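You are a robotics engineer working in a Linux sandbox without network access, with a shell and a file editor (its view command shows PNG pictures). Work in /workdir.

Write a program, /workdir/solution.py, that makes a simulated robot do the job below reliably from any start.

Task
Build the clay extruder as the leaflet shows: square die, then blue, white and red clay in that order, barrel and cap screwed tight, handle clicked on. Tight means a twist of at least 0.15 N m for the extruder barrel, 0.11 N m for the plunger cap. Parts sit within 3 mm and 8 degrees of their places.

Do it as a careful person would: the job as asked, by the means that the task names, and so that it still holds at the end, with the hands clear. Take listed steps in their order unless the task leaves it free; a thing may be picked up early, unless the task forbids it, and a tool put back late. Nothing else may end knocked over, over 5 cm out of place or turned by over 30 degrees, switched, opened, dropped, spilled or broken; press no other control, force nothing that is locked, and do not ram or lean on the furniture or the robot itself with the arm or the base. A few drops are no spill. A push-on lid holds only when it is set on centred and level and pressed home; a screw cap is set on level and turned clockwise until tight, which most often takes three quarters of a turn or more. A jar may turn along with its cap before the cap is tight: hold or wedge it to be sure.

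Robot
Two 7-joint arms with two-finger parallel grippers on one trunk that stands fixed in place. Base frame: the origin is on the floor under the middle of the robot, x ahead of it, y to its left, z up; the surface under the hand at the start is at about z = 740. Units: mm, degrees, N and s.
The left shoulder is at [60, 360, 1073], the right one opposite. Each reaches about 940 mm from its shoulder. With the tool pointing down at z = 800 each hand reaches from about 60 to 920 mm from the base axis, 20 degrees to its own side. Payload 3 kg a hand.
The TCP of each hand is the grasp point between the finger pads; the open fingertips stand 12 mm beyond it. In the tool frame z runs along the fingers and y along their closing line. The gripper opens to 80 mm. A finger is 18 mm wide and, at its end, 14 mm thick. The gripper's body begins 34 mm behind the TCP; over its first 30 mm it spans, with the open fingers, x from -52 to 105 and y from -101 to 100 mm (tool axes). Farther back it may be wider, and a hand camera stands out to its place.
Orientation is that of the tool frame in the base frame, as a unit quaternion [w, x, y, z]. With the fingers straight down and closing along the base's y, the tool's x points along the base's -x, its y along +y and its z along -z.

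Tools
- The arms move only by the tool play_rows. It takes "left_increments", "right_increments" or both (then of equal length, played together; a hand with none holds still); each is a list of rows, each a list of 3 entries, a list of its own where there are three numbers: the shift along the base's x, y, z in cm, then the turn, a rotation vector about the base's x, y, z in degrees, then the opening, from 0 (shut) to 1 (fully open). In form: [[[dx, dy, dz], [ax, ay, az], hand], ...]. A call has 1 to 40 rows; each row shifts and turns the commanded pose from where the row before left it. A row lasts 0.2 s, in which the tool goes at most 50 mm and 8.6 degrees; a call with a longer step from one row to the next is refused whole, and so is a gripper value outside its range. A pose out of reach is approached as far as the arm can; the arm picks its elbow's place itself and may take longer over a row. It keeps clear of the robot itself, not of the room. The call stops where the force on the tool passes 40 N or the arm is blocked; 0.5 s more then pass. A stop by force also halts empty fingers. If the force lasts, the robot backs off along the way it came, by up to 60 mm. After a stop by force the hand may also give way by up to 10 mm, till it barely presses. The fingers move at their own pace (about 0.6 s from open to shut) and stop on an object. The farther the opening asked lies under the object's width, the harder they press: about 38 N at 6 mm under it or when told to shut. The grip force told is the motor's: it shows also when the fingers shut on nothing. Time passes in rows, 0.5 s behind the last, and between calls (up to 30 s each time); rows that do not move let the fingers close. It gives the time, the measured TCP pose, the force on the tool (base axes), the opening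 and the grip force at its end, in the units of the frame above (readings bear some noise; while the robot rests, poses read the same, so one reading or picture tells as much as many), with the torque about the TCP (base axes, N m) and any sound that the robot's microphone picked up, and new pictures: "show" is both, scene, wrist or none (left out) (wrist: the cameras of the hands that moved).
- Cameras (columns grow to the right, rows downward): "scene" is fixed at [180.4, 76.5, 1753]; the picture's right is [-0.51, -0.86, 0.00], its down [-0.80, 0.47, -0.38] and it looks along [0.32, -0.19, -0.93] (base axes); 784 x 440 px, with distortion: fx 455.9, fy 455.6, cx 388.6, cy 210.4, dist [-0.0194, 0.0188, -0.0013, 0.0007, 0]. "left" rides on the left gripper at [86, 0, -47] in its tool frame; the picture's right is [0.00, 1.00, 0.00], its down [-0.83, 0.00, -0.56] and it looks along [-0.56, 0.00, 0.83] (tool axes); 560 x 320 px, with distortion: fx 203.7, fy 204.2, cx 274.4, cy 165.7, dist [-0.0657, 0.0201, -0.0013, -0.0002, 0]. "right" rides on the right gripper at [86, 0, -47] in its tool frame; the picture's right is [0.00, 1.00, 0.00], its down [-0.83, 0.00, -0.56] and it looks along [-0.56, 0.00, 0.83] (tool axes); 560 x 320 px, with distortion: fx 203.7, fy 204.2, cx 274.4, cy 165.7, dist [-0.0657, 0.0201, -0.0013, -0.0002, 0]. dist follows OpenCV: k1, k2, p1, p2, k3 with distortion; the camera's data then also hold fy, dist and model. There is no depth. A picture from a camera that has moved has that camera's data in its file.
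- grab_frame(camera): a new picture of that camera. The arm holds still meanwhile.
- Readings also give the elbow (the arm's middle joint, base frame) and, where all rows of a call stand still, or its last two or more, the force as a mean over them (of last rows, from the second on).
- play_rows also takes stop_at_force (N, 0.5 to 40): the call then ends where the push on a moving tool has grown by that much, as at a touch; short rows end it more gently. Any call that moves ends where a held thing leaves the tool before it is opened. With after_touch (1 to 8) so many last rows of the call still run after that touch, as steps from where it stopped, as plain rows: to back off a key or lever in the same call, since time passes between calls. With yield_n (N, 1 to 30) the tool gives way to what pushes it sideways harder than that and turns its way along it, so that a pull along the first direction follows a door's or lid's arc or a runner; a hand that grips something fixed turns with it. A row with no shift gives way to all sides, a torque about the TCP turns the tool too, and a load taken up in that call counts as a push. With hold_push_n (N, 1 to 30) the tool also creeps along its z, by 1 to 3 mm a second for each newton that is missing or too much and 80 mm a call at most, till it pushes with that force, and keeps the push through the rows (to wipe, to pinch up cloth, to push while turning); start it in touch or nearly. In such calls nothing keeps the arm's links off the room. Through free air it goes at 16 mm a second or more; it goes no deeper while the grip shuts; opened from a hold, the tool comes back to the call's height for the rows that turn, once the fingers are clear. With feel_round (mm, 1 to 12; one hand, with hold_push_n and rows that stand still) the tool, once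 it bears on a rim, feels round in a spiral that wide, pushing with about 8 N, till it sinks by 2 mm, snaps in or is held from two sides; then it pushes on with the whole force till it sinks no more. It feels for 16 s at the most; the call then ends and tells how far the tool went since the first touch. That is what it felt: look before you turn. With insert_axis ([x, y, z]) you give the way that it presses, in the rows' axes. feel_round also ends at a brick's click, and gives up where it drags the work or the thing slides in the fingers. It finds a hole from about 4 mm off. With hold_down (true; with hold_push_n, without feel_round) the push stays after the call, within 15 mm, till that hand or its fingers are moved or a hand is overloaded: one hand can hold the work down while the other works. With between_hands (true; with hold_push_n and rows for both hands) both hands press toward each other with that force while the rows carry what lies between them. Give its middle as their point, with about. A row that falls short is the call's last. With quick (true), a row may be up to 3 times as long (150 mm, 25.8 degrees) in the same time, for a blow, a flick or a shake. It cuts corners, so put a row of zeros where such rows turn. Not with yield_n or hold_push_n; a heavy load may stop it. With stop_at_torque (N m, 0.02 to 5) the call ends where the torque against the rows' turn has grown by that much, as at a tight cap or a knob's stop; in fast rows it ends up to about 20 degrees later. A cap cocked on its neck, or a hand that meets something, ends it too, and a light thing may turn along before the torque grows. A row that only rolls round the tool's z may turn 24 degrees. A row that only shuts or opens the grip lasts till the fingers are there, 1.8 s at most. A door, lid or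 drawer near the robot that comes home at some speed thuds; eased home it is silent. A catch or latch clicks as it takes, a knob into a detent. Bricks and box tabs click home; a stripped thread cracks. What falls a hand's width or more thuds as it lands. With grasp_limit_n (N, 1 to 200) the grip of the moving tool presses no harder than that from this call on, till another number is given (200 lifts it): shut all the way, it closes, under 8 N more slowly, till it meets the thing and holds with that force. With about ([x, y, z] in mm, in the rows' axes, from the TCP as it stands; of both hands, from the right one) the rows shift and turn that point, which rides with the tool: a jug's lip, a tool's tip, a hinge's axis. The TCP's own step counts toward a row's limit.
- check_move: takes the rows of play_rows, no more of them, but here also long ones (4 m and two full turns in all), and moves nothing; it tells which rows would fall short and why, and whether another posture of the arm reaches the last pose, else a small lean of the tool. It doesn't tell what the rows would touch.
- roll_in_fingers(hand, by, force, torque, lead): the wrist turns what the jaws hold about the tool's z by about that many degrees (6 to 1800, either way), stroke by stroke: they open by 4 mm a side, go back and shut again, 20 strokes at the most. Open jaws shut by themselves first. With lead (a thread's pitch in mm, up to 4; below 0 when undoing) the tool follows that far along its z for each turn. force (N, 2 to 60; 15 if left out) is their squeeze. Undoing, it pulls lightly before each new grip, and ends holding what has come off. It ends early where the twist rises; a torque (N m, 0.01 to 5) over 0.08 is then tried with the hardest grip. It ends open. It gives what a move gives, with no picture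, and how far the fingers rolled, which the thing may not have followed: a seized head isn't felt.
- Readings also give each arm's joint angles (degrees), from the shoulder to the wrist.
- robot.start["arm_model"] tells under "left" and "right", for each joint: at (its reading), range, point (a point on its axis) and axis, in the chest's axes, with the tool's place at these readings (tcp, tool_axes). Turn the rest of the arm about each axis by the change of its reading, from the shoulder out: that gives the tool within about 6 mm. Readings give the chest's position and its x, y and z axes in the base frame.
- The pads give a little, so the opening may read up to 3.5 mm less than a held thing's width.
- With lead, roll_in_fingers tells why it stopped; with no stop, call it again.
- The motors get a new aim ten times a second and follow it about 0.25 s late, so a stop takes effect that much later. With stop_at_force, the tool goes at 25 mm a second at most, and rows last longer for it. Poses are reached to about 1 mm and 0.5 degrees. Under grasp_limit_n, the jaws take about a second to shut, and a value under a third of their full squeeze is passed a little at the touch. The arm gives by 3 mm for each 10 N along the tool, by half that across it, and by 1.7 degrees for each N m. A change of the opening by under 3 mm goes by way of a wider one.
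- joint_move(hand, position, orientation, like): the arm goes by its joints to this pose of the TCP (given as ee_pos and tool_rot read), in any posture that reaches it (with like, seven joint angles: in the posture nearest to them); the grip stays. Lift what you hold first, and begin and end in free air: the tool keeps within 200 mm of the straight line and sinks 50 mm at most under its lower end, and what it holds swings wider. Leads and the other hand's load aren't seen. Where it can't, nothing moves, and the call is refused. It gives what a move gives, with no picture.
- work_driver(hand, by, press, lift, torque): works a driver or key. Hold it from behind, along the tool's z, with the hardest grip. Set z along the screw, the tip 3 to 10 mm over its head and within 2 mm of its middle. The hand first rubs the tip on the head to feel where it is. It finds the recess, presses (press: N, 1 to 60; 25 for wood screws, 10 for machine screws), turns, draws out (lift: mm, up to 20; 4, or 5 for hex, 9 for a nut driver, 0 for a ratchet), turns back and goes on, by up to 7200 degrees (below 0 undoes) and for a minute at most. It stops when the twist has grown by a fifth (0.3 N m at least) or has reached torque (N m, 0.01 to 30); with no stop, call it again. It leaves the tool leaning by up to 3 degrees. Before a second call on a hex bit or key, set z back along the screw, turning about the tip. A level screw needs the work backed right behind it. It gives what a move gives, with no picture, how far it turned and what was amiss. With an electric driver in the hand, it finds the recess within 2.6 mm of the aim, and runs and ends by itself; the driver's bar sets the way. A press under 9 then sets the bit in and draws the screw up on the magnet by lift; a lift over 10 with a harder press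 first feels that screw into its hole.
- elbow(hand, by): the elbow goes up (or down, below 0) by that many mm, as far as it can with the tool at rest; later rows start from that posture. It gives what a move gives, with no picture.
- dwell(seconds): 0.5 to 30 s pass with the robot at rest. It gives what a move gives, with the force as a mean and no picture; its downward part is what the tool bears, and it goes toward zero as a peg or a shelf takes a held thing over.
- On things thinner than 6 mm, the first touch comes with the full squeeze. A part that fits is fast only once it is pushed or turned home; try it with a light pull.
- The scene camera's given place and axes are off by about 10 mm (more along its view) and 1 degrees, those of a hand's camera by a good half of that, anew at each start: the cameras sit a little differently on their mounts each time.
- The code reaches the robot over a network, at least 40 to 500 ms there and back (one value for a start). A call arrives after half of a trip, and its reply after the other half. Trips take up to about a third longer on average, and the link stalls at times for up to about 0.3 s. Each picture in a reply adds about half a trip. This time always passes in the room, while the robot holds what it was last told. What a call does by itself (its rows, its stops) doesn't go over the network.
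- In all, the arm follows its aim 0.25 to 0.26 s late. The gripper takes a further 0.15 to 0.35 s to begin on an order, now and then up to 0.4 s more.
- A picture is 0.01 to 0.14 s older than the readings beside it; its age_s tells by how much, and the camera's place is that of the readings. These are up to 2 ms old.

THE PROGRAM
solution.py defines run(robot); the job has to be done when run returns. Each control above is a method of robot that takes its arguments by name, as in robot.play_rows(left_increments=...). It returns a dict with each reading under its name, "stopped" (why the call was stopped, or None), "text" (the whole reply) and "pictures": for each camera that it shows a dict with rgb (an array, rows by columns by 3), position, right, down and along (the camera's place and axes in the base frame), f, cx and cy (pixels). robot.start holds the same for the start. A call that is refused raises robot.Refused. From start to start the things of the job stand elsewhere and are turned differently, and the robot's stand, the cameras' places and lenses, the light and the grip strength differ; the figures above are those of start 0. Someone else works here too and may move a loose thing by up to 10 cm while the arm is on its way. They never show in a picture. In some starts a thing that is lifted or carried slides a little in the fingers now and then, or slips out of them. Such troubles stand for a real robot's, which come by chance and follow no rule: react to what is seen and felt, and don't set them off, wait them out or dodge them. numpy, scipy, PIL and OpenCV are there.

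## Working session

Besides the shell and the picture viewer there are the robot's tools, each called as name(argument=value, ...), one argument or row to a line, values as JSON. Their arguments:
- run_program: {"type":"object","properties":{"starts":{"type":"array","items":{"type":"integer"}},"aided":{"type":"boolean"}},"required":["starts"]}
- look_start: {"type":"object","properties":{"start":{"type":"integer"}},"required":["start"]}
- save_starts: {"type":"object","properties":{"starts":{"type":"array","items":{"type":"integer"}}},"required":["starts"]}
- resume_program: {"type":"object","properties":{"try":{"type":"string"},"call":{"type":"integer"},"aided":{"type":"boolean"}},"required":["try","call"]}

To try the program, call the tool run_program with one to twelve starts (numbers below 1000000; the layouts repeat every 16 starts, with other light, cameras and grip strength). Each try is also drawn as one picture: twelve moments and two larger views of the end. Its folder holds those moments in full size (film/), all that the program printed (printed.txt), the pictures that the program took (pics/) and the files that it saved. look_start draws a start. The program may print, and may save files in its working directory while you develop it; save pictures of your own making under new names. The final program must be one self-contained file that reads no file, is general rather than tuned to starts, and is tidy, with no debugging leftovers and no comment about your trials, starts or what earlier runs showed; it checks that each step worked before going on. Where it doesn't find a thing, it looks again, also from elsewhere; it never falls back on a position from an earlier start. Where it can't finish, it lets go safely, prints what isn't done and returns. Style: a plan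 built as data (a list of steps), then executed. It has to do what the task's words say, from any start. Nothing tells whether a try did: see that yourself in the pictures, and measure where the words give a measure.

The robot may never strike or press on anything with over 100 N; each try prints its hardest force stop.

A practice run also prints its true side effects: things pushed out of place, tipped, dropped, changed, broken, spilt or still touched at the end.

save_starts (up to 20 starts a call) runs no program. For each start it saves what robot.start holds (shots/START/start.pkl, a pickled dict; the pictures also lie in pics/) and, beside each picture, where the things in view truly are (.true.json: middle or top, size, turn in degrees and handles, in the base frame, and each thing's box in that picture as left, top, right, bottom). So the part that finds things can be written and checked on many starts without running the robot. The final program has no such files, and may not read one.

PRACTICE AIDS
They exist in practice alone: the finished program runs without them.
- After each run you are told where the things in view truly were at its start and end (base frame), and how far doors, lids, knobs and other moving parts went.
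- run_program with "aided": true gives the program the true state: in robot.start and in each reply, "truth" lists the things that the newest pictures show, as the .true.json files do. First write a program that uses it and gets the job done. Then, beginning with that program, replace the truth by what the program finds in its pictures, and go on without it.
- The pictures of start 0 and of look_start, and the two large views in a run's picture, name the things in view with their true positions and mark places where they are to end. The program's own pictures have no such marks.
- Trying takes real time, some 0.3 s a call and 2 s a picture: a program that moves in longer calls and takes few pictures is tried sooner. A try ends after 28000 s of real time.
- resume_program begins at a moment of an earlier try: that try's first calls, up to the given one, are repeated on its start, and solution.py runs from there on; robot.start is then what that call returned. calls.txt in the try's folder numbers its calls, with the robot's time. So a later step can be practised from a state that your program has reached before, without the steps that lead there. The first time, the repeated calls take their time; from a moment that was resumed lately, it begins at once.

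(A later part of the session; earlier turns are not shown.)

```bash
cd /workdir && cat src/f_cell.py src/g_handle.py
```

```text
# ---------------------------------------------------------------------------- the workplace

TALL_PARTS = [BARREL, CAP]
LEEWAY = 100  # how far someone may have moved a loose part


class Workplace:
    """What is known of the table, and the ways to look at it and to move over it."""

    def __init__(self, robot):
        readings = dict(robot.start)
        self.robot, self.arms = robot, [Arm(robot, side, readings) for side in ('right', 'left')]
        self.table, self.wall = TABLE_GUESS, -525.0
        self.backdrop = np.full(Relief.chart.size[::-1], SWEEP_HEIGHT - 35, np.float32)
        self.stand = self.bare = None
        self.fixtures = {}     # name or mounted part -> (pieces, pose): what is not to be picked up
        self.places = {}       # loose part -> its pose
        self.last_seen = {}    # loose part whose pose isn't known -> a point near which it was

    def things(self, without=None):
        things = {**self.fixtures, **{part: (part.pieces, place) for part, place in self.places.items()}}
        return [thing for key, thing in things.items() if key is not without]

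    def relief(self, without=None, more=()):
        return Relief(self.table, self.backdrop, self.wall, self.things(without) + list(more))

    def wary_relief(self):
        """Allows for the tall loose parts having been moved since they were seen."""
        corners = [apply(self.places[part], part.corners) for part in TALL_PARTS if part in self.places]
        return self.relief(more=[([cylinder(LEEWAY + 15, 0, points[:, 2].max())], pose((*points.mean(0)[:2], 0)))
                                 for points in corners])

    def cautious_relief(self):
        """Allows for the tallest of the parts to stand anywhere."""
        return self.relief(more=[([block((-2e3, 2e3), (-2e3, 2e3), (0, 120))], pose(self.table * Z))])

    def map_table(self, views):
        """Maps the bare wood and the wall, and bounds the heights of leaflets and things unknown."""
        chart = Relief.chart
        wood, seen = chart.layer(views, [view.likeness('wood') for view in views], self.table)
        self.bare, self.wall = (wood > 0.6) & (seen > 0.1), spot_wall(views, self.stand)
        known = self.relief().grown(self.relief().own, 24) > self.table
        self.backdrop = np.where((wood > 0.3) | known, self.table, self.table + UNKNOWN_HEIGHT).astype(np.float32)
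        grid = np.stack(np.meshgrid(*[np.arange(n) for n in chart.size]), -1) * chart.pitch + chart.low
        for leaflet in spot_leaflets(views, self.table):
            back, side = np.moveaxis((grid - leaflet[:2, 3]) @ leaflet[:2, :2], -1, 0)
            sheet = np.where((abs(side) < 220) & (back < 200), self.table + np.minimum(1.8 * (back + 6), 275), 0)
            np.maximum(self.backdrop, sheet, out=self.backdrop)

    def go(self, arm, goals, relief, opening=None):
        """Goes to the first of the poses to which there is a free way, the other arm being out of it."""
        for other in self.arms:
            if other is not arm:
                self.park(other)
        self.travel(arm, goals, relief, arm.opening if opening is None else opening)

    def travel(self, arm, goals, relief, opening):
        wary = self.wary_relief()
        for goal in goals:
            if route := arm.route(goal, opening, relief, wary) or arm.route(goal, opening, relief):
                with suppress(self.robot.Refused):
                    return arm.follow(goal, opening, *route)
        raise NoWay(f'no free way for the {arm.side} arm')

    def park(self, arm):
        home = pose((430, 0.97 * arm.linkage.points[0, 1], 1080)) @ DOWN
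        if norm((arm.tool - home)[:3, 3]) > 10:
            self.travel(arm, [home], self.relief(), arm.opening)

    def look(self, arm, target, yaw=0, pitch=0, distance=150, relief=None, unlike=None, overhead=False):
        """A picture of the target, from the free viewpoint that is nearest to the one wished for.

        With unlike, an earlier view, the new one is from another direction; overhead, from straight above.
        """
        relief = relief or self.wary_relief()
        options = np.array(list(product(np.arange(-180, 180, 20), (-34, -17, 0, 15, 30, 45), (1, 1.2, 1.5, 2, 2.6))))
        tools = np.array([facing(yaw + a, b) for a, b, _ in options])
        cameras = tools @ arm.mount @ pose(arm.fix[:3])
        sights = np.tile(Z, (len(tools), 1)) if overhead else -cameras[:, :3, 2]
        tools[:, :3, 3] = target + sights * distance * options[:, 2:] - cameras[:, :3, 3]
        cost = (arm.strain(tools, relief, FULL_OPENING, 15) / 2 + abs(options[:, 0]) / 40
                + abs(options[:, 1] - pitch) / 12 + 5 * (options[:, 2] - 1))
        lines = target + sights[:, None] * np.arange(25, distance, 5)[:, None]
        cost += 8 * (lines[..., 2] < relief.chart.read(relief.for_fingers[..., 1], lines)).any(1)
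        cost[overhead & (options[:, 1] > -10)] = np.inf
        if unlike:
            cost += 6 * ramp(np.degrees(np.arccos(np.clip(sights @ unit(unlike.eye - target), -1, 1))), 40, 15)
        self.go(arm, [tools[k] for k in np.argsort(cost)[:25] if cost[k] < np.inf], relief, FULL_OPENING)
        return arm.picture()

    def look_twice(self, part, place, pitch=-17):
        """Close pictures of the part at that pose, from two sides."""
        middle, distance = apply(place, part.middle), 135 + part.length / 2
        arm, relief = self.nearest_arm(middle), self.wary_relief()
        first = self.look(arm, middle, 50, pitch, distance, relief)
        return [first, self.look(arm, middle, -50, pitch, distance, relief, unlike=first)]

    def survey(self):
        """Pictures of the whole table from high over it."""
        right, left = self.arms
        line, relief, views = [(440, -20), (600, -15), (740, 0)], self.relief(), []
        for arm, y, spots in ((right, -340, line), (right, -110, line[::-1]), (left, 140, line[::-1])):
            for x, pitch in spots:
                self.go(arm, [pose((x, y, SWEEP_HEIGHT)) @ facing(0, pitch)], relief, FULL_OPENING)
                views.append(arm.picture())
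        return views

    def measure_stand(self, views):
        """Finds the stand and, from close pictures of it, where each hand's camera truly sits."""
        fixes = [arm.fix for arm in self.arms]
        self.stand, score = spot_stand(views, self.table)
        if score < 0.35:
            raise Failed('the stand is not in sight')
        self.stand, _ = fit_stand(views, self.stand, fixes, (5, 4, 3, 2))
        self.map_table(views)
        relief, close = self.cautious_relief(), []
        for arm in self.arms[::-1]:
            middle = bearing(self.stand[:3, 3] - arm.linkage.points[0]) - 45 * np.sign(arm.linkage.points[0, 1])
            for yaw, pitch, distance in ((120, 0, 190), (60, -34, 210), (0, 15, 220), (-60, -17, 190), (-120, 0, 190)):
                close.append(self.look(arm, apply(self.stand, 50 * Z), middle + yaw, pitch, distance, relief))
                self.stand, _ = fit_stand(views + close, self.stand, fixes, (6, 3))
        self.stand, fit = fit_stand(views + close, self.stand, fixes, (3, 2, 1.5, 1.5))
        if fit < 0.6:
            raise Failed('the stand does not show clearly')
        self.fixtures['stand'] = [PLATE] + STAND_BODY, self.stand
        return close

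    def spot(self, part, views, around=None, reach=0):
        """Where the views show the part, the likeliest first: anywhere, or within reach of a point."""
        chart = Chart(*TABLE_CHART, 2) if around is None else Chart(around[:2] - reach, around[:2] + reach, 2)
        found = []
        for guess in spot_part(part, views, chart, self.table, 2 if 0 < reach < 100 else 6):
            middle = apply(guess, part.middle)
            if middle[1] > self.wall and Relief.chart.read(self.backdrop, middle) < self.table + 100:
                found.append(measure_part(part, views, guess, self.table, self.blockers(part)))
        return sorted(found, key=lambda option: -option[1])

    def blockers(self, part):
        """The tall things that may hide a part."""
        return [thing for thing in self.things(part) if thing[0] is not BOARD and thing[0] is not TILE]

    def note(self, part, place):
        """Records a loose part's pose, and from the parts on its pegs the board's."""
        self.fixtures.pop(part, None)
        self.places[part] = place
        if all(part in self.places for part in BOARD_PEGS):
            span = self.places[BARREL][:3, 3] - self.places[DIE][:3, 3]
            usual = BOARD_PEGS[BARREL] - BOARD_PEGS[DIE]
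            if abs(norm(span) - norm(usual)) < 10:
                board = pose(self.places[BARREL][:3, 3], (bearing(span) - bearing(usual)) * Z)
                self.fixtures['board'] = BOARD, board @ pose(-BOARD_PEGS[BARREL])

    def take_stock(self):
        """Finds the stand and every part."""
        views = self.survey()
        views += self.measure_stand(views)
        self.map_table(views)
        for tile in spot_tile(views, self.table):
            self.fixtures['tile'] = TILE, tile
        for part in PARTS:
            for place, score in self.spot(part, views)[:1]:
                if score > GLIMPSED:
                    self.note(part, place)
        self.map_table(views)
        for part in PARTS:
            if part not in self.places:
                self.locate(part)

    def nearest_arm(self, point):
        return min(self.arms, key=lambda arm: norm(point - arm.linkage.points[0]) + 60 * (arm.side == 'left'))

    def examine(self, part, guess):
        """Measures the part in two close pictures. Gives them, or nothing if it isn't there."""
        self.places[part] = guess
        try:
            views = self.look_twice(part, guess)
        finally:
            del self.places[part]
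        found = [measure_part(part, views, guess, self.table, self.blockers(part))]
        if found[0][1] < CLEAR:
            found += self.spot(part, views, apply(guess, part.middle), 50)
        place, score = max(found, key=lambda option: option[1])
        debug('examine', part.name, apply(place, part.middle).round(1), round(tilt(place)), round(bearing(place[:, 0])), round(score, 2))
        if score < SEEN:
            return []
        self.note(part, place)
        return views

    def guesses(self, part):
        """Where the part may be: as last seen, then as seen from round that place, then anywhere."""
        if part in self.places:
            self.last_seen[part] = self.places[part][:3, 3]
            yield self.places[part]
        if part in self.last_seen:
            point, relief = np.r_[self.last_seen[part][:2], self.table], self.cautious_relief()
            views = [self.look(self.nearest_arm(point), point, yaw, -17, 290, relief) for yaw in (80, 0, -80)]
            yield from [place for place, score in self.spot(part, views, point, 220)[:2] if score > GLIMPSED]
        yield from [place for place, score in self.spot(part, self.survey())[:4] if score > GLIMPSED / 2]

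    def locate(self, part):
        """Finds the part and measures it. Gives the close pictures of it."""
        for guess in self.guesses(part):
            with suppress(NoWay):
                if views := self.examine(part, guess):
                    return views
        raise Failed(f'the {part.name} is nowhere to be seen')

    def check_neighbours(self, part, views):
        """Finds anew the tall parts near this one that the views don't show where they were."""
        for other in TALL_PARTS:
            place = self.places.get(other)
            if other is not part and place is not None and norm((place - self.places[part])[:2, 3]) < LEEWAY + 130:
                showing, blockers = nearest_views(views, apply(place, other.middle)), self.blockers(other)
                place = fit_part(other, showing, place, (1, 1, 0.2, 0.2, 0.2, 1), (2, 1.5), blockers)
                debug('neighbour', other.name, len(showing), round(agreement(other, showing, place, blockers), 2))
                if agreement(other, showing, place, blockers) < SEEN:
                    self.locate(other)


# ---------------------------------------------------------------------------- handling parts

@dataclass
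class Transfer:
    """One way to take a part and to bring it to a goal without a change of grip."""
    cost: float
    arm: Arm
    grip: Grip
    opening: float
    grasp: np.ndarray      # the tool's pose on the part
    held: np.ndarray       # the part's pose in the tool's frame
    goal: np.ndarray


def transfers(arms, part, place, goal, at_start, at_goal):
    """The ways to bring a part from a pose to a goal, the easiest first, given the reliefs at both."""
    if not part.period:
        place = pose(place[:3, 3], swing(Z, place[:3, 2])) @ spin(bearing(place[:, 2]))
    ends = [place, place @ pose(2 * part.middle, 180 * X)][:1 + part.two_ended]
    turns = np.arange(0, 360, 180 if tilt(goal) > 45 else part.period or YAW_STEP)
    goals = np.array([nudged(goal, turn=turn * Z, pivot=part.middle) for turn in turns])
    found = []
    for grip in part.grips:
        pitches = np.arange(-grip.max_pitch, grip.max_pitch + 1, 7.5)
        options = [(raised(end @ grip.tool(roll, pitch), lift), end, lift) for end, roll, pitch, lift
                   in product(ends, grip.rolls, pitches, (0, 3, 5) if tilt(place) > 45 else (0,))]
        options = [option for option in options if option[0][2, 2] < -0.6 and abs(option[0][2, 1]) < 0.4]
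        if not options:
            continue
        grasps, lifts = np.array([option[0] for option in options]), np.array([option[2] for option in options])
        helds = inv(grasps) @ np.array([option[1] for option in options])
        releases = goals[None] @ inv(helds)[:, None]
        _, first, same = np.unique(releases.reshape(-1, 16).round(2) + 0.0, True, True, axis=0)
        releases = releases.reshape(-1, 4, 4)[first]
        twist = np.degrees(np.arccos(np.clip(np.einsum('gk,ok->og', goals[:, :3, 0], (grasps @ helds)[:, :3, 0]), -1, 1)))
        for arm in arms:
            openings = np.minimum(grip.width + np.array([24, 14]), FULL_OPENING)
            taking = np.array([arm.strain(grasps, at_start, opening) for opening in openings]) + [[0], [1]]
            giving, needed = np.full(len(releases), np.inf), np.unique(same.reshape(twist.shape)[taking.min(0) < np.inf])
            giving[needed] = np.maximum(*[arm.strain(raised(releases[needed], lift), at_goal, openings[1])
                                          for lift in (12, 45)])
            costs = giving[same].reshape(twist.shape) + twist / 400
            totals = costs.min(1) + taking.min(0) + grip.cost + lifts / 3 + 6 * abs(grasps[:, 2, 1])
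            found += [Transfer(totals[k], arm, grip, openings[taking[:, k].argmin()], grasps[k], helds[k],
                               goals[costs[k].argmin()]) for k in np.flatnonzero(totals < np.inf)]
    return sorted(found, key=lambda transfer: transfer.cost)


def hover(work, part, ways):
    """Goes over the part by the first of the transfers that can be started, and gives that transfer."""
    relief, top = work.relief(), apply(work.places[part], part.corners)[:, 2].max()
    best = [way for arm in work.arms for way in [way for way in ways if way.arm is arm][:6]]
    for way in sorted(best, key=lambda way: way.cost):
        with suppress(NoWay):
            work.go(way.arm, [raised(way.grasp, top + 28 - way.grasp[2, 3])], relief, way.opening)
            return way
    raise NoWay(f'no free way to the {part.name}')


def reach_down(arm, part, grasp):
    """Lowers the open fingers round a part."""
    arm.glide(raised(grasp, 5), 5, stop_at_force=6)
    if arm.tool[2, 3] > grasp[2, 3] + 8 or arm.lower(grasp) and arm.tool[2, 3] > grasp[2, 3] + 3:
        raise Failed(f'the fingers met something on the way to the {part.name}')


def pick_up(work, part, ways):
    """Takes the part by one of the transfers, and gives that transfer."""
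    way = hover(work, part, ways)
    arm, blockers = way.arm, work.blockers(part)
    debug('way', part.name, arm.side, round(way.cost, 1), 'pitch', round(180 - tilt(way.held)), 'open', way.opening, 'to', way.goal[:3, 3].round())
    views = [arm.picture()]
    seen = fit_part(part, views, work.places[part], (0.5, 0.5, 0.01, 0.01, 0.01, 1), (2, 1.5), blockers)
    score = agreement(part, views, seen, blockers, shaded=True)
    debug('hover', part.name, (seen - work.places[part])[:3, 3].round(1), round(score, 2))
    if score < 0.3 or norm((seen - work.places[part])[:3, 3]) > 3:
        raise Failed(f'the {part.name} is no longer where it was')
    reach_down(arm, part, way.grasp)
    offset = inv(arm.tool) @ way.grasp
    if not arm.shut_on(part, way.grip.width):
        raise Failed(f'the fingers missed the {part.name}')
    arm.part, arm.held = part, pose(offset[:3, 3] * (1, 0, 1), turn_between(pose(), offset) * Y) @ way.held
    work.last_seen[part] = work.places.pop(part)[:3, 3]
    start = arm.tool
    arm.glide(raised(start, 30), 5, stop_at_force=15)
    if arm.tool[2, 3] < start[2, 3] + 20:
        arm.let_go()
        raise Failed(f'the {part.name} is caught on something')
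    return way


def carry(work, arm, goals):
    """Brings the held part over one of the goals, and sees how it sits in the fingers by then."""
    part = arm.part
    try:
        work.go(arm, [raised(goal, lift) @ inv(arm.held) for goal in goals for lift in (25, 45)], work.relief())
    finally:
        work.last_seen[part] = arm.tool[:3, 3]
    arm.held = measure_held(part, arm.picture(), arm.held)
    debug('held', part.name, apply(arm.tool @ arm.held, part.middle).round(1), round(bearing((arm.tool @ arm.held)[:, 0])))


def feed(arm, mouth, depth, entry):
    """Lowers the held part through an opening till it is that deep or rests, which it mustn't short of the entry."""
    foot = arm.held[:3, 3]

    def reached():
        return mouth[2, 3] - apply(arm.tool, foot)[2]

    arm.glide(raised(mouth, 5) @ inv(arm.held), 4, stop_at_force=6)
    arm.settle(raised(mouth, 4) @ inv(arm.held), 0.5, foot)
    met = arm.lower(raised(mouth, -depth) @ inv(arm.held), foot)
    debug('feed', arm.part.name, met, round(reached(), 1), 'of', round(depth, 1), (arm.tool @ arm.held - mouth)[:2, 3].round(1))
    if met and (touched := reached()) < entry:
        arm.play([arm.tool] * 3, hold_push_n=6, feel_round=4, insert_axis=[0, 0, -1])
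        debug('felt', round(reached(), 1), (arm.tool @ arm.held - mouth)[:2, 3].round(1))
        if reached() < min(entry - 0.7, touched + 2.5):
            raise Failed(f'the {arm.part.name} does not go in')


def put_down(work, arm, spots):
    """Sets the held part down at the first of the poses to which there is a way."""
    part = arm.part
    carry(work, arm, spots)
    lowest = apply(arm.tool @ arm.held, part.corners)[:, 2].min()
    arm.glide(raised(arm.tool, work.table + 5 - lowest), 4, stop_at_force=4)
    arm.lower(raised(arm.tool, -12))
    work.note(part, arm.tool @ arm.held)
    arm.let_go()


def free_spots(work):
    """Upright poses on the bare wood with room all round, the handiest first."""
    chart, cup = Relief.chart, work.stand[:3, 3]
    free = work.bare & (work.relief().heights <= work.table)
    room = cv2.distanceTransform(free.astype(np.uint8), cv2.DIST_L2, 5) * chart.pitch
    points = cup + level((-220, 40), (-300, 240), 0, 20)
    points = points[(chart.read(room, points) > 35) & (norm(points - cup, axis=1) > 170) & (points[:, 1] > work.wall + 130)]
    spots = []
    for point in sorted(points, key=lambda point: norm(point[:2] - (600, -200)) - 3 * min(chart.read(room, point), 70)):
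        if len(spots) < 5 and all(norm(point - other) > 70 for other in spots):
            spots.append(point)
    return [pose((*point[:2], work.table)) for point in spots]


def ways_aside(work, part, goal, later):
    """Transfers to a free spot from which the part can be brought to the goal, given the relief by then."""
    place, relief = work.places[part], work.relief(part)
    attitudes = [pose()] + [spin(yaw) @ part.stances[-1][0] for yaw in (0, 45, 90, 135) if part.two_ended and tilt(place) > 45]
    best, chosen = np.inf, []
    for spot, attitude in product(free_spots(work), attitudes):
        onward = transfers(work.arms, part, spot @ attitude, goal, later, later)
        if onward and (ways := transfers(work.arms, part, place, spot @ attitude, relief, relief)):
            if ways[0].cost + onward[0].cost < best:
                best, chosen = ways[0].cost + onward[0].cost, ways
            if onward[0].cost < 6:
                break
    return chosen


def move_aside(work, part, ways):
    if not ways:
        raise Failed(f'the {part.name} lies where it cannot be gripped')
    way = pick_up(work, part, ways)
    put_down(work, way.arm, [way.goal])


def fetch(work, part, goal):
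    """Finds the part and brings it over the goal. Gives the arm and the goal as turned for it."""
    for _ in range(2):
        work.check_neighbours(part, work.locate(part))
        relief = work.relief(part)
        if ways := transfers(work.arms, part, work.places[part], goal, relief, relief):
            way = pick_up(work, part, ways)
            carry(work, way.arm, [way.goal])
            return way.arm, way.goal
        move_aside(work, part, ways_aside(work, part, goal, relief))
    raise Failed(f'the {part.name} cannot be brought to its place')


def free_hand(work, arm):
    """Puts what the hand holds on the table, or opens it if it is shut on something that stands."""
    if arm.part:
        now = arm.tool @ arm.held
        spots = np.array([nudged(now, (spot - now)[:3, 3], yaw * Z) for spot in free_spots(work) for yaw in YAWS[::3]])
        strain = arm.strain(raised(spots, 12) @ inv(arm.held), work.relief(), arm.width + 17)
        put_down(work, arm, spots[np.argsort(strain)[:8]])
    elif arm.opening == 0:
        arm.let_go()
```

```bash
cd /workdir && cat src/h_steps.py src/z_run.py
```

```text
# ---------------------------------------------------------------------------- the steps

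THREAD_PITCH = 1.5
AWKWARD = 8  # the cost of a transfer with little room


@dataclass(frozen=True)
class Seat:
    """Heights over the table of a part's foot: at the opening that takes it, surely in it, and in its place."""
    part: Part
    mouth: float
    entry: float
    home: float


@dataclass(frozen=True)
class Twist:
    """Where the fingers hold a part to turn it, over its foot, and the torque (N m) to turn it to."""
    height: float
    width: float
    torque: float
    pitch: float = 0


def at_height(work, height):
    """A pose on the stand's axis, with x along the stand's front edge."""
    return raised(work.stand, height) @ spin(90)


def clear_the_way(work, seats):
    """Moves the parts aside that would be hard to take once the extruder stands tall beside them."""
    for number, seat in enumerate(seats[1:], 1):
        part, goal = seat.part, at_height(work, seat.mouth)
        built = [(earlier.part.pieces, at_height(work, earlier.home)) for earlier in seats[:number]]
        left = [(later.part.pieces, work.places[later.part]) for later in seats[number + 1:] if later.part in work.places]
        later = Relief(work.table, work.backdrop, work.wall, [*work.fixtures.values(), *built, *left])

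        def cost():
            ways = transfers(work.arms, part, work.places[part], goal, later, later) if part in work.places else []
            return ways[0].cost if ways else np.inf

        if cost() > AWKWARD:
            work.check_neighbours(part, work.locate(part))
            if cost() > AWKWARD and (ways := ways_aside(work, part, goal, later)) and ways[0].cost < cost() - 2:
                move_aside(work, part, ways)


def lies_inside(work, seat):
    """Looks down the stand's axis: is the part the topmost thing in there?"""
    point = at_height(work, seat.mouth)[:3, 3]
    view = work.look(work.nearest_arm(point), point, 180, -34, 115, overhead=True)
    if seat.part is DIE:
        return shows_square_hole(view, at_height(work, seat.home))
    return shade_inside(view, at_height(work, seat.home + seat.part.length)) is seat.part


def drop_in(work, seat):
    """Feeds a part into the opening as far as the fingers allow, lets it drop, and feels whether it has gone."""
    part = seat.part
    if part not in work.places and lies_inside(work, seat):
        return
    arm, mouth = fetch(work, part, at_height(work, seat.mouth))
    width, depth = arm.width + 1, apply(inv(arm.held), finger_points(arm.width))[:, 2].min() - 1.2
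    for _ in range(3):
        feed(arm, mouth, depth, min(depth - 1.5, seat.mouth - seat.entry))
        arm.let_go()
        arm.glide(raised(arm.tool, 2))
        if not arm.shut_on(part, width):
            break
        debug('STUCK', part.name)
        arm.part = part
        carry(work, arm, [mouth])
    else:
        raise Failed(f'the {part.name} sticks in the opening')
    if not lies_inside(work, seat):
        raise Failed(f'the {part.name} does not lie in its place')


def height_on_stand(work, seat):
    """Looks for the part on the stand. Gives its foot's height if it stands square on the axis, else None."""
    part, home = seat.part, at_height(work, seat.home)
    work.fixtures[part] = part.pieces, raised(home, 5)
    views, blockers = work.look_twice(part, home, 0), work.blockers(part)
    places = [fit_part(part, views, raised(home, lift), (2, 2, 3, 3, 3, 5), (4, 2.5, 1.5), blockers) for lift in (0, 5, 10)]
    score, place = max(((agreement(part, views, place, blockers), place) for place in places), key=lambda fit: fit[0])
    debug('on stand', part.name, (place - home)[:3, 3].round(1), 'tilt', round(tilt(place), 1), 'yaw', round(bearing(place[:, 0]) - bearing(home[:, 0]), 1), round(score, 2))
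    if score < SEEN:
        return None
    height = place[2, 3] - work.table
    if norm(apply(place, part.middle)[:2] - home[:2, 3]) > 3 or tilt(place) > 6 or height > seat.mouth - 1:
        work.note(part, place)
        return None
    work.fixtures[part] = part.pieces, at_height(work, height)
    return height


def grip_mounted(work, part, twist, travel):
    """Grips a part that stands on the stand's axis, so that the hand can turn it clockwise that far."""
    place = work.fixtures[part][1]
    grips = [pose(place[:3, 3] + (twist.height - 3) * Z) @ facing(yaw, twist.pitch) @ pose(-3 * Z) for yaw in YAWS]
    without, opening, options = work.relief(part), twist.width + 17, []
    for arm in work.arms:
        joints = arm.linkage.solve(np.array(grips))
        costs = arm.linkage.strain(joints, without, opening)
        for k, grip in enumerate(grips):
            swept = np.arange(k, k - travel // YAW_STEP - 1, -1)
            if abs(np.diff(joints[swept], axis=0)).max() < 45 and costs[swept].max() < np.inf:
                options.append((costs[swept].max() + costs[k] / 10, arm, grip))
    for _, arm, grip in sorted(options, key=lambda option: option[0])[:12]:
        with suppress(NoWay):
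            work.go(arm, [raised(grip, part.length - twist.height + 28)], work.relief(), opening)
            break
    else:
        raise NoWay(f'no way to grip the {part.name}')
    reach_down(arm, part, grip)
    arm.settle(grip, 0.5)
    arm.set_opening(0)
    if abs(arm.width + 1 - twist.width) > 3:
        raise Failed(f'the fingers missed the {part.name}')
    return arm


def turn_clockwise(arm, axis, angle, step, **options):
    """Turns the hand about the upright line through a point. Gives why it stopped, if it did."""
    start = arm.tool
    pivot = apply(inv(start), axis)
    tools = [nudged(start, turn=-turn * Z, pivot=pivot) for turn in np.arange(step, angle + 0.1, step)]
    return arm.play(tools, **options)['stopped']


def run_down(work, part, twist):
    """Starts the thread under a light push, and rolls the part in the fingers till it resists."""
    arm = grip_mounted(work, part, twist, 150)
    turn_clockwise(arm, arm.tool[:3, 3], 144, 12, hold_push_n=6, stop_at_torque=twist.torque)
    for _ in range(3):
        reply = arm.call('roll_in_fingers', hand=arm.side, by=1200, force=15, torque=twist.torque, lead=THREAD_PITCH)
        debug('roll', reply['stopped'], reply.get('fingers rolled'), round(arm.tool[2, 3], 1))
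        if reply['stopped']:
            break
    arm.set_opening(twist.width + 17)
    if 'torque asked for' not in (reply['stopped'] or ''):
        raise Failed(f'the {part.name} does not get tight')


def screw_on(work, seat, twist):
    """Stands a part on the start of its thread, unless it is there already, and screws it down."""
    part = seat.part
    if part in work.places or height_on_stand(work, seat) is None:
        arm, mouth = fetch(work, part, at_height(work, seat.mouth))
        feed(arm, mouth, seat.mouth - seat.home, seat.mouth - seat.entry)
        arm.let_go()
        if height_on_stand(work, seat) is None:
            raise Failed(f'the {part.name} does not stand square on its thread')
    run_down(work, part, twist)
    if (height_on_stand(work, seat) or np.inf) > seat.home + 1:
        raise Failed(f'the {part.name} is not screwed home')
    work.fixtures[part] = part.pieces, at_height(work, seat.home)


def tighten(work, part, twist):
    """Turns a part on with the hardest grip till it resists with the torque."""
    for _ in range(6):
        arm = grip_mounted(work, part, twist, 45)
        stopped = turn_clockwise(arm, np.r_[work.stand[:2, 3], arm.tool[2, 3]], 45, 1.5, stop_at_torque=twist.torque)
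        debug('tighten', part.name, stopped, arm.read('ft_torque'), arm.read('force'))
        arm.let_go()
        if 'torque grew' in (stopped or ''):
            return
    raise Failed(f'the {part.name} does not get tight')


def withstands_pull(arm):
    """Whether the held part stays down under a light pull."""
    start = arm.tool[2, 3]
    for _ in range(12):
        arm.play([raised(arm.tool, 1.5)] * 3)
        if arm.tool[2, 3] > start + 3 or arm.read('force')[2] < -4:
            break
    debug('pull', round(arm.tool[2, 3] - start, 1), arm.read('force'))
    return arm.tool[2, 3] < start + 2 and arm.read('force')[2] < -4


def click_on(work, seat):
    """Presses the handle on till it withstands a pull."""
    part = seat.part
    arm, mouth = fetch(work, part, at_height(work, seat.mouth))
    for push in (12, 20, 28):
        feed(arm, mouth, seat.mouth - seat.home + 2, seat.mouth - seat.entry)
        arm.play([arm.tool] * 4, hold_push_n=push, insert_axis=[0, 0, -1])
        if withstands_pull(arm):
            break
    else:
        raise Failed(f'the {part.name} does not click on')
    arm.let_go()
    if (height_on_stand(work, seat) or np.inf) > seat.home + 1:
        raise Failed(f'the {part.name} does not sit in its place')


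# ---------------------------------------------------------------------------- the plan

@dataclass(frozen=True)
class Step:
    """An action on the workplace, which raises Failed unless it sees or feels that it has worked."""
    name: str
    action: Callable
    arguments: tuple = ()
    needed: bool = True


SEATS = {seat.part: seat for seat in [
    Seat(DIE, RIM_HEIGHT, 53, 42), Seat(BARREL, RIM_HEIGHT, 53.5, 48),
    Seat(BLUE, 153, 147, 48), Seat(WHITE, 153, 147, 68), Seat(RED, 153, 147, 88),
    Seat(CAP, 153, 149.5, 143.5), Seat(HANDLE, 226.5, 223, 218)]}
PLAN = [
    Step('find the stand and the parts', Workplace.take_stock),
    Step('lay the square die in the cup', drop_in, (SEATS[DIE],)),
    Step('clear the way', clear_the_way, ([SEATS[part] for part in PARTS[1:]],), needed=False),
    Step('screw the barrel in tight', screw_on, (SEATS[BARREL], Twist(88, 26, 0.22))),
    Step('drop in the blue clay', drop_in, (SEATS[BLUE],)),
    Step('drop in the white clay', drop_in, (SEATS[WHITE],)),
    Step('drop in the red clay', drop_in, (SEATS[RED],)),
    Step('screw the cap on', screw_on, (SEATS[CAP], Twist(70.5, 16, 0.12))),
    Step('tighten the cap', tighten, (CAP, Twist(14, 36, 0.3, pitch=-45))),
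    Step('click the handle on', click_on, (SEATS[HANDLE],)),
]
ATTEMPTS = 6


def attempt(work, step):
    """Tries a step till it has worked, freeing the hands after each failure. Tells whether it has."""
    for _ in range(ATTEMPTS):
        try:
            debug('STEP', step.name)
            step.action(work, *step.arguments)
            return True
        except (Failed, work.robot.Refused) as trouble:
            print(f'{step.name}: {trouble}')
            debug('TROUBLE', trouble)
            for arm in work.arms * 2:
                with suppress(Failed, work.robot.Refused):
                    free_hand(work, arm)
    return False


def run(robot):
    work = Workplace(robot)
    for number, step in enumerate(PLAN):
        if not attempt(work, step) and step.needed:
            print('Not done:', '; '.join(left.name for left in PLAN[number:] if left.needed))
            break
    for arm in work.arms:
        with suppress(Failed, robot.Refused):
            work.park(arm)
```

```bash
cd /workdir && cat src/c_sight.py src/d_find.py
```

```text
# ---------------------------------------------------------------------------- seeing

def neutral(a, b):
    return ramp(a, -0.48, -0.36) * ramp(a, 0.06, -0.03) * ramp(b, 0.06, 0.16) * ramp(b, 0.65, 0.5)


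# How well a pixel fits a colour, from its log lightness, red/green and blue/green against the wood's.
COLOURS = {
    'wood': lambda l, a, b: ramp(abs(a - 0.02), 0.22, 0.13) * ramp(b, 0.2, 0.11) * ramp(b, -0.4, -0.25),
    'blue': lambda l, a, b: ramp(b, 0.45, 0.7) * ramp(a, -0.1, -0.3) * ramp(a + b, -0.05, 0.12),
    'red': lambda l, a, b: ramp(a, 0.3, 0.6),
    'teal': lambda l, a, b: ramp(a, -0.4, -0.75) * ramp(b, 0.02, 0.14) * ramp(b, 0.65, 0.45),
    'green': lambda l, a, b: ramp(a, -0.3, -0.65) * ramp(b, 0.24, 0.1) * ramp(b, -0.4, -0.22),
    'brass': lambda l, a, b: ramp(b, -0.14, -0.36) * ramp(a, -0.3, -0.15) * ramp(a, 0.45, 0.3),
    'white': lambda l, a, b: neutral(a, b) * ramp(l, -0.6, 0.5),
    'black': lambda l, a, b: neutral(a, np.maximum(b, 0.16)) * ramp(l, -0.35, -0.8),
    'dark': lambda l, a, b: neutral(a, b) * ramp(l, 0.1, -0.2),
    'steel': lambda l, a, b: neutral(a, b),
    'paper': lambda l, a, b: neutral(a, b) * ramp(l, -0.6, -0.3),
}


class View:
    """One picture of a hand's camera, undistorted.

    fix, shared by all pictures of that camera, corrects its given place (3), axes (3),
    focal length in percent (1) and centre (2).
    """

    def __init__(self, picture, tool, opening, fix):
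        self.tool, self.fix = tool, fix
        self.given = np.eye(4)
        self.given[:3] = np.transpose([picture[key] for key in ('right', 'down', 'along', 'position')])
        self.focal = np.array([picture['f'], picture.get('fy', picture['f'])])
        self.centre = np.array([picture['cx'], picture['cy']])
        lens = np.array([[self.focal[0], 0, self.centre[0]], [0, self.focal[1], self.centre[1]], [0, 0, 1]])
        rgb = np.asarray(picture['rgb'], np.float32)
        self.size = rgb.shape[1::-1]
        source = cv2.initUndistortRectifyMap(lens, np.asarray(picture['dist'], float), None, lens,
                                             self.size, cv2.CV_32FC1)
        self.rgb = cv2.remap(rgb, *source, cv2.INTER_LANCZOS4, borderMode=cv2.BORDER_REPLICATE).clip(0, 255)
        self.lab = cv2.GaussianBlur(cv2.cvtColor(self.rgb / 255, cv2.COLOR_RGB2Lab), (0, 0), 0.6)
        self.fingers = finger(opening + 1, 1) + finger(opening + 1, -1)
        self.free = np.zeros(rgb.shape[:2], np.float32)
        self.free[2:-2, 2:-2] = 1
        for piece in self.fingers:
            corners = cv2.convexHull(self.project(apply(tool, piece.corners)).round().astype(np.int32))
            cv2.fillConvexPoly(self.free, corners, 0)
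            cv2.polylines(self.free, [corners], True, 0, 9)
        r, g, b = np.moveaxis(np.log(cv2.GaussianBlur(self.rgb, (0, 0), 0.8) + 6), -1, 0)
        tones = np.stack([(r + g + b) / 3, r - g, b - g], -1)
        wood = (abs(tones[..., 1] - 0.22) < 0.2) & (abs(tones[..., 2] + 0.48) < 0.24)
        self.tones = tones - np.median(tones[wood] if wood.sum() > 500 else tones.reshape(-1, 3), axis=0)

    def frame(self, fix=None):
        fix = self.fix if fix is None else fix
        return self.given @ pose(fix[:3], fix[3:6])

    @property
    def eye(self):
        return self.frame()[:3, 3]

    def matrix(self, fix=None):
        fix = self.fix if fix is None else fix
        lens = np.eye(3)
        lens[[0, 1], [0, 1]] = self.focal * (1 + fix[6] / 100)
        lens[:2, 2] = self.centre + fix[7:9]
        return lens @ inv(self.frame(fix))[:3]

    def project(self, points, fix=None):
        matrix = self.matrix(fix)
        scaled = points @ matrix[:, :3].T + matrix[:, 3]
        return scaled[..., :2] / np.maximum(scaled[..., 2:], 1.0)

    def inside(self, pixels, border=4):
        return ((pixels > border) & (pixels < np.subtract(self.size, border + 1))).all(-1)

    def likeness(self, colour):
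        return COLOURS[colour](*np.moveaxis(self.tones, -1, 0)).astype(np.float32)


def sample(image, pixels):
    pixels = np.atleast_2d(pixels).astype(np.float32)
    shaped = pixels if pixels.ndim == 3 else pixels[None]
    values = cv2.remap(image, shaped[..., 0], shaped[..., 1], cv2.INTER_CUBIC, borderMode=cv2.BORDER_REPLICATE)
    return values if pixels.ndim == 3 else values[0]


class Chart:
    """A square grid over the table; its arrays are indexed by y, then x."""

    def __init__(self, low, high, pitch):
        self.low, self.pitch = np.array(low, float), pitch
        self.size = tuple(int(n) for n in np.ceil((np.array(high) - self.low) / pitch))

    def cells(self, points):
        return np.rint((points[..., :2] - self.low) / self.pitch).astype(np.int32)

    def point(self, column, row):
        return self.low + self.pitch * np.array([column, row])

    def read(self, array, points):
        cells = self.cells(points)
        return array[cells[..., 1].clip(0, self.size[1] - 1), cells[..., 0].clip(0, self.size[0] - 1)]

    def layer(self, views, images, height):
        """The mean of what the views show on a level plane, and how much of it they see."""
        plane = np.array([[self.pitch, 0, self.low[0]], [0, self.pitch, self.low[1]], [0, 0, height], [0, 0, 1]])
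        columns, rows = np.arange(self.size[0])[None], np.arange(self.size[1])[:, None]
        total = np.zeros(self.size[::-1] + (2,), np.float32)
        for view, image in zip(views, images):
            warp = view.matrix() @ plane
            seen = cv2.warpPerspective(np.dstack([image * view.free, view.free]), warp, self.size,
                                       flags=cv2.INTER_LINEAR | cv2.WARP_INVERSE_MAP)
            depth = warp[2, 0] * columns + warp[2, 1] * rows + warp[2, 2]
            x, y, z = view.eye - (*self.low, height)
            squared = (columns * self.pitch - x) ** 2 + (rows * self.pitch - y) ** 2 + z * z
            total += seen * ((depth > 20) * np.minimum(300 ** 2 / squared, 1.0))[..., None].astype(np.float32)
        return total[..., 0] / (total[..., 1] + 0.02), total[..., 1]


def matches(views, chart, template, yaws, count, spacing=20):
    """Best (score, x, y, yaw) of a template: a list of (colour, weight, points on one level)."""
    layers = {}
    for colour, _, points in template:
        if (colour, points[0, 2]) not in layers:
            images = [view.likeness(colour) for view in views]
            layers[colour, points[0, 2]] = chart.layer(views, images, points[0, 2])[0]
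    half = int(max(norm(points[:, :2], axis=1).max() for _, _, points in template) / chart.pitch) + 2
    scores = []
    for yaw in yaws:
        kernels = {key: np.zeros((2 * half + 1,) * 2, np.float32) for key in layers}
        for colour, weight, points in template:
            cells = np.rint(apply(spin(yaw), points) / chart.pitch).astype(int) + half
            np.add.at(kernels[colour, points[0, 2]], (cells[:, 1], cells[:, 0]), weight / len(points))
        scores.append(sum(cv2.filter2D(layers[key], -1, kernels[key], borderType=cv2.BORDER_CONSTANT)
                          for key in layers))
    best, which, found = np.max(scores, 0), np.argmax(scores, 0), []
    for _ in range(count):
        _, score, _, (column, row) = cv2.minMaxLoc(best)
        found.append((score, *chart.point(column, row), yaws[which[row, column]]))
        cv2.circle(best, (column, row), int(spacing / chart.pitch), -9, -1)
    return found


def outline(pieces, place, view, blockers=()):
    """A thing's visible edges: points in its own frame, outward normals in the picture, piece numbers.

    blockers are (pieces, pose) of whatever else may stand in the way.
    """
    eye, found = apply(inv(place), view.eye), []
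    for number, piece in enumerate(pieces):
        pixels = view.project(apply(place, piece.corners))
        if abs(pixels).max() > 3000:
            continue
        order = cv2.convexHull(pixels.astype(np.float32), returnPoints=False)[:, 0]
        order = np.r_[order, order[0]]
        sides = np.diff(pixels[order], axis=0)
        lengths = np.r_[0, np.cumsum(norm(sides, axis=1))]
        count = int(np.clip(lengths[-1] / 1.5, 16, 120))
        along = (np.arange(count) + 0.5) * lengths[-1] / count
        points = np.transpose([np.interp(along, lengths, piece.corners[order, k]) for k in range(3)])
        normals = sides[np.searchsorted(lengths, along) - 1] @ [[0, -1], [1, 0]]
        normals /= norm(normals, axis=1)[:, None] + 1e-9
        spots = view.project(apply(place, points))
        normals *= np.sign(((spots - pixels.mean(0)) * normals).sum())
        keep = view.inside(spots)
        for other in pieces:
            if other is not piece and not other.flat:
                blends = not piece.flat and piece.colour is not None and other.colour == piece.colour
                keep &= ~other.cuts(eye, points, -0.3, 9 if blends else 1)
        for others, where in [(view.fingers, view.tool), *blockers]:
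            back = inv(where)
            for other in others:
                if not other.flat:
                    keep &= ~other.cuts(apply(back, view.eye), apply(back @ place, points), 0.5)
        found.append((points[keep], normals[keep], np.full(keep.sum(), number)))
    if not found:
        return np.zeros((0, 3)), np.zeros((0, 2)), np.zeros(0, int)
    return tuple(np.concatenate(column) for column in zip(*found))


def nearest_edges(view, pixels, normals, reach):
    """How far along each normal the clearest edge lies, and whether there is one."""
    steps = np.arange(-reach - 0.75, reach + 0.76, 0.25)
    profile = sample(view.lab, pixels[:, None] + steps[:, None] * normals[:, None])
    slope = norm((profile[:, 4:] - profile[:, :-4]) * (1, 1.5, 1.5), axis=2)
    steps = steps[2:-2]
    peaks = (slope[:, 1:-1] >= slope[:, :-2]) & (slope[:, 1:-1] > slope[:, 2:])
    best = (peaks * slope[:, 1:-1] * np.exp(-0.5 * (steps[1:-1] / reach) ** 2)).argmax(1) + 1
    rows = np.arange(len(best))
    before, at, after = (slope[rows, best + k] for k in (-1, 0, 1))
    offset = steps[best] + 0.125 * np.clip((before - after) / (before - 2 * at + after - 1e-9), -1, 1)
    return offset, peaks[rows, best - 1] * ramp(at, 1.5, 4.0)


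def fit_edges(pieces, views, model, start, spread, reaches, blockers=(), usual=None):
    """Adjusts numbers till a thing's edges lie on those in the pictures.

    model(numbers, view) gives the thing's pose and the camera's fix; spread tells how far each
    number may stray from its usual value, or else from its start.
    Gives the numbers and, view by view, which edge points fit.
    """
    numbers = np.array(start, float)
    usual = numbers if usual is None else usual

    def measure(reach):
        measured = []
        for view in views:
            place, fix = model(numbers, view)
            points, normals, _ = outline(pieces, place, view, blockers)
            if len(points) > 5:
                pixels = view.project(apply(place, points), fix)
                offset, weight = nearest_edges(view, pixels, normals, reach)
                measured.append((view, points, normals, (pixels * normals).sum(1) + offset, weight, offset))
        return measured

    def errors(values):
        result = [0.3 * (values - usual) / spread]
        for view, points, normals, targets, weight, _ in edges:
            place, fix = model(values, view)
            error = (view.project(apply(place, points), fix) * normals).sum(1) - targets
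            result.append(weight * soft * np.sign(error) * np.sqrt(np.log1p((error / soft) ** 2)))
        return np.concatenate(result)

    for reach in reaches:
        edges, soft = measure(reach), reach / 3
        numbers = least_squares(errors, numbers, x_scale=spread, max_nfev=12).x
    return numbers, {view: weight * ramp(abs(offset), 1.0, 0.5) for view, *_, weight, offset in measure(1.5)}


# ---------------------------------------------------------------------------- finding things

TABLE_CHART = ((230, -680), (1150, 560))
TABLE_GUESS = 740.0
SWEEP_HEIGHT = 1045.0
UNKNOWN_HEIGHT = 45.0  # allowed for whatever lies on the table and is not recognised
GLIMPSED, SEEN, CLEAR = 0.4, 0.5, 0.7  # grades of agreement between a part's pose and pictures
BORE_TONES = {DIE: (0.0, -0.1, -0.1), BLUE: (-1.2, -0.35, 0.7), WHITE: (-0.5, -0.15, 0.28), RED: (-0.8, 0.4, 0.33)}


def level(xs, ys, height, pitch=4):
    return np.array(list(product(np.arange(xs[0], xs[1] + 0.1, pitch), np.arange(ys[0], ys[1] + 0.1, pitch), [height])))


def fit_stand(views, stand, fixes, reaches):
    """Fits the stand and the fixes of the cameras to its edges. Gives its pose and how well it fits."""
    camera_spread = [6, 6, 10, 0.5, 0.5, 0.5, 0.3, 0.3, 0.3]
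    slots = {id(fix): slice(4 + 9 * k, 13 + 9 * k) for k, fix in enumerate(fixes)}

    def model(numbers, view):
        return pose(numbers[:3], numbers[3] * Z), numbers[slots[id(view.fix)]]

    start = np.concatenate([stand[:3, 3], [bearing(stand[:, 0])], *fixes])
    usual = np.r_[start[:2], TABLE_GUESS, start[3], np.zeros(9 * len(fixes))]
    numbers, fits = fit_edges([PLATE] + RIM, views, model, start, np.r_[20, 20, 0.1, 10, camera_spread * len(fixes)],
                              reaches, [(STAND_BODY, stand)], usual)
    for fix in fixes:
        fix[:] = numbers[slots[id(fix)]]
    return pose(numbers[:3], numbers[3] * Z), np.concatenate([[0], *fits.values()]).mean()


def spot_stand(views, table):
    """The stand's rough pose: a dark square plate on the wood, with a post on the far side of its cup."""
    plate, around = level((-40, 50), (-45, 45), table + 4, 5), level((-55, 65), (-60, 60), table + 4, 5)
    around = around[(abs(around[:, :2] - (5, 0)) > 54).any(1)]
    template = [('dark', 1, plate), ('dark', -1, around)]
    score, x, y, yaw = matches(views, Chart(*TABLE_CHART, 3), template, np.arange(-42, 43, 3), 1)[0]
    return pose((x, y, table), yaw * Z), score


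def spot_wall(views, stand):
    """The y at which the wood ends on the right."""
    chart = Chart((stand[0, 3] - 200, -760), (stand[0, 3] + 150, -480), 2)
    warmth = chart.layer(views, [view.tones @ np.float32([0.3, 1, -1]) for view in views], stand[2, 3])[0]
    profile = np.median(warmth, axis=1)
    return chart.point(0, np.argmax(profile[6:] - profile[:-6]) + 3)[1]


def spot_leaflets(views, table):
    """Poses of the leaflets' lower edges; each is a sheet of 420 by 300 mm that leans back."""
    template = [('paper', 0.25, level((0.58 * up,) * 2, (-200, 200), table + up, 5)) for up in (15, 60, 130, 220)]
    template += [('wood', 0.5, level((-20, -8), (-210, 210), table, 4)),
                 ('wood', 0.25, np.vstack([level((0, 20), (s * 226 - 6, s * 226 + 6), table) for s in (-1, 1)]))]
    found = matches(views, Chart(*TABLE_CHART, 4), template, np.arange(-40, 41, 2), 3, 330)
    return [fit_leaflet(views, pose((x, y, table), yaw * Z)) for score, x, y, yaw in found if score > 1.3]


def fit_leaflet(views, guess):
    def model(numbers, view):
        return nudged(guess, (*numbers[:2], 0), numbers[2] * Z), view.fix
    fits = [fit_edges(LEAFLET, views, model, (0, 0, yaw), np.array([20, 20, 10]), (8, 4, 2)) for yaw in (-6, 0, 6)]
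    numbers, _ = max(fits, key=lambda fit: np.concatenate([[0], *fit[1].values()]).mean())
    return model(numbers, views[0])[0]


def spot_tile(views, table):
    """The pose of the grey tile, in a list that is empty if there is none."""
    around = level((-48, 48), (-106, 106), table + 6)
    template = [('steel', 1, level((-34, 34), (-92, 92), table + 6)),
                ('wood', 1, around[(abs(around[:, :2]) > (41, 99)).any(1)])]
    found = matches(views, Chart(*TABLE_CHART, 3), template, np.arange(-90, 90, 2), 1)
    return [pose((x, y, table), yaw * Z) for score, x, y, yaw in found if score > 1.5]


def part_template(part, place):
    """Level slices through a part: its colours within, and the lack of them all round."""
    corners = apply(place, part.corners)
    low, high, template = corners[:, 2].min(), corners[:, 2].max(), []
    reach = norm(corners[:, :2], axis=1).max() + 10
    for height in np.arange(low + min(17, 0.9 * (high - low)) if tilt(place) < 45 else low + 13, high, 28):
        points = level((-reach, reach), (-reach, reach), height, 2)
        for colour in {piece.colour for piece in part.solid}:
            within = np.any([p.holds(apply(inv(place), points)) for p in part.solid if p.colour == colour], 0)
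            if within.sum() > 4:
                gap = cKDTree(points[within]).query(points)[0]
                template += [(colour, 1, points[within]), (colour, -1, points[(gap > 5) & (gap < 10)])]
    return [(colour, 2 * weight / len(template), points) for colour, weight, points in template]


def spot_part(part, views, chart, table, count):
    """Poses in which the part may be resting, going by its colours."""
    found = []
    for stance, period in part.stances:
        stance = raised(stance, table)
        yaws = np.arange(0, period, 10) if period else [0]
        found += [(score, pose((x, y, 0), yaw * Z) @ stance)
                  for score, x, y, yaw in matches(views, chart, part_template(part, stance), yaws, count)]
    best = max(score for score, _ in found)
    return [place for score, place in found if score > max(0.4 * best, 0.08)]


def nearest_views(views, point, count=6):
    showing = [view for view in views
               if view.inside(pixel := view.project(point), 12) and sample(view.free, pixel) > 0.5]
    return sorted(showing, key=lambda view: norm(view.eye - point))[:count]


def agreement(part, views, place, blockers=(), shaded=False):
    """From 0 to 1, how well the part's edges and, unless it is shaded, its colours show at that pose."""
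    scores = []
    for view in views:
        points, normals, numbers = outline(part.pieces, place, view, blockers)
        if len(points) >= 10:
            pixels = view.project(apply(place, points))
            offset, weight = nearest_edges(view, pixels, normals, 2)
            tones = sample(view.tones, pixels - 2 * normals).T
            colour = np.mean([COLOURS[piece.colour](*tones[:, numbers == k]).mean()
                              for k, piece in enumerate(part.pieces) if piece.colour and (numbers == k).any()] or [0])
            scores.append((np.mean(weight * ramp(abs(offset), 1.1, 0.5)), colour))
    if not scores:
        return 0.0
    edges, colour = np.mean(scores, 0)
    return edges if shaded else edges * ramp(colour, 0, 0.3)


def fit_part(part, views, place, spread, reaches, blockers=()):
    """The part's pose after a fit of its shift and its turn."""
    def model(numbers, view):
        return nudged(place, numbers[:3], numbers[3:], part.middle), view.fix
    numbers = fit_edges(part.pieces, views, model, np.zeros(6), np.array(spread), reaches, blockers)[0]
    return nudged(place, numbers[:3], numbers[3:], part.middle)


def measure_part(part, views, guess, table, blockers=()):
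    """The pose of a resting part near a guess, and how well the views agree with it."""
    views = nearest_views(views, apply(guess, part.middle))
    place = fit_part(part, views, guess, (5, 5, 5, 10, 10, 10), (4, 2.5, 1.5), blockers)
    lean = min((tilt(stance) for stance, _ in part.stances), key=lambda lean: abs(lean - tilt(place)))
    if abs(lean - tilt(place)) < 8:
        axis = (spin(bearing(place[:, 2])) @ pose(turn=lean * Y))[:3, 2]
        place = nudged(place, turn=swing(place[:3, 2], axis), pivot=part.middle)
        gaps = table + GROUNDS - apply(place, part.corners)[:, 2].min()
        gap = gaps[abs(gaps).argmin()]
        place = max((raised(place, gap * (abs(gap) < 3)) @ spin(yaw) for yaw in np.arange(0, part.period or 1, 10)),
                    key=lambda turned: agreement(part, views, turned, blockers))
        place = fit_part(part, views, place, (3, 3, 0.05, 0.01, 0.01, 10), (2, 1.5), blockers)
    return place, agreement(part, views, place, blockers)


def measure_held(part, view, held):
    """The pose of a part in the fingers, between which it may have slid down and turned."""
    pad, down = apply(inv(held), 3 * Z), -view.tool[2, :3]

    def slid(slide, turn, yaw):
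        return nudged(held, max(slide, 0) * down, turn * Y, pad) @ spin(yaw)

    def model(numbers, _):
        return view.tool @ pose(numbers[3] * Y) @ slid(*numbers[:3]), view.fix

    def fitted(slide, turn):
        start, spread = (slide, turn, 0, 0), np.array([2, 2, 5, 0.5])
        numbers = fit_edges(part.pieces, [view], model, start, spread, (3, 2, 1.5))[0]
        return agreement(part, [view], model(numbers, view)[0], shaded=True), numbers[:3]

    def travel(numbers):
        return norm((slid(*numbers) - held)[:3, 3])

    fits = [fitted(0, 0)]
    if fits[0][0] < CLEAR:
        fits += [fitted(slide, turn) for slide in (0, 3, 6, 9, 12) for turn in (-8, 0, 8)]
    score, numbers = max(fits, key=lambda fit: fit[0] - 0.08 * (travel(fit[1]) > 3))
    debug('in hand', part.name, numbers.round(1), round(score, 2), len(fits))
    if score < SEEN:
        return held
    return slid(*numbers) if travel(numbers) > 3 else slid(0, 0, numbers[2])


def shows_square_hole(view, place):
    """Whether the die's hole is in sight near that pose."""
    def model(numbers, _):
        return nudged(place, (*numbers[:2], 0), numbers[2] * Z), view.fix
    fits = [fit_edges([SQUARE_HOLE], [view], model, (0, 0, yaw), np.array([1, 1, 15]), (3, 2, 1.5))
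            for yaw in (0, 30, 60)]
    best = max(np.concatenate([[0], *edges.values()]).mean() * (norm(numbers[:2]) < 3) for numbers, edges in fits)
    debug('hole', round(best, 2), [n.round(1) for n, _ in fits])
    return best > CLEAR


def shade_inside(view, place):
    """The part whose colour comes nearest to what shows at that pose, down the barrel."""
    tone = sample(view.tones, view.project(apply(place, np.vstack([circle(r, 0, 12) for r in (2, 4, 6)])))).mean(0)
    debug('bore', tone.round(2))
    return min(BORE_TONES, key=lambda part: norm((tone - BORE_TONES[part]) * (0.3, 1, 1)))
```

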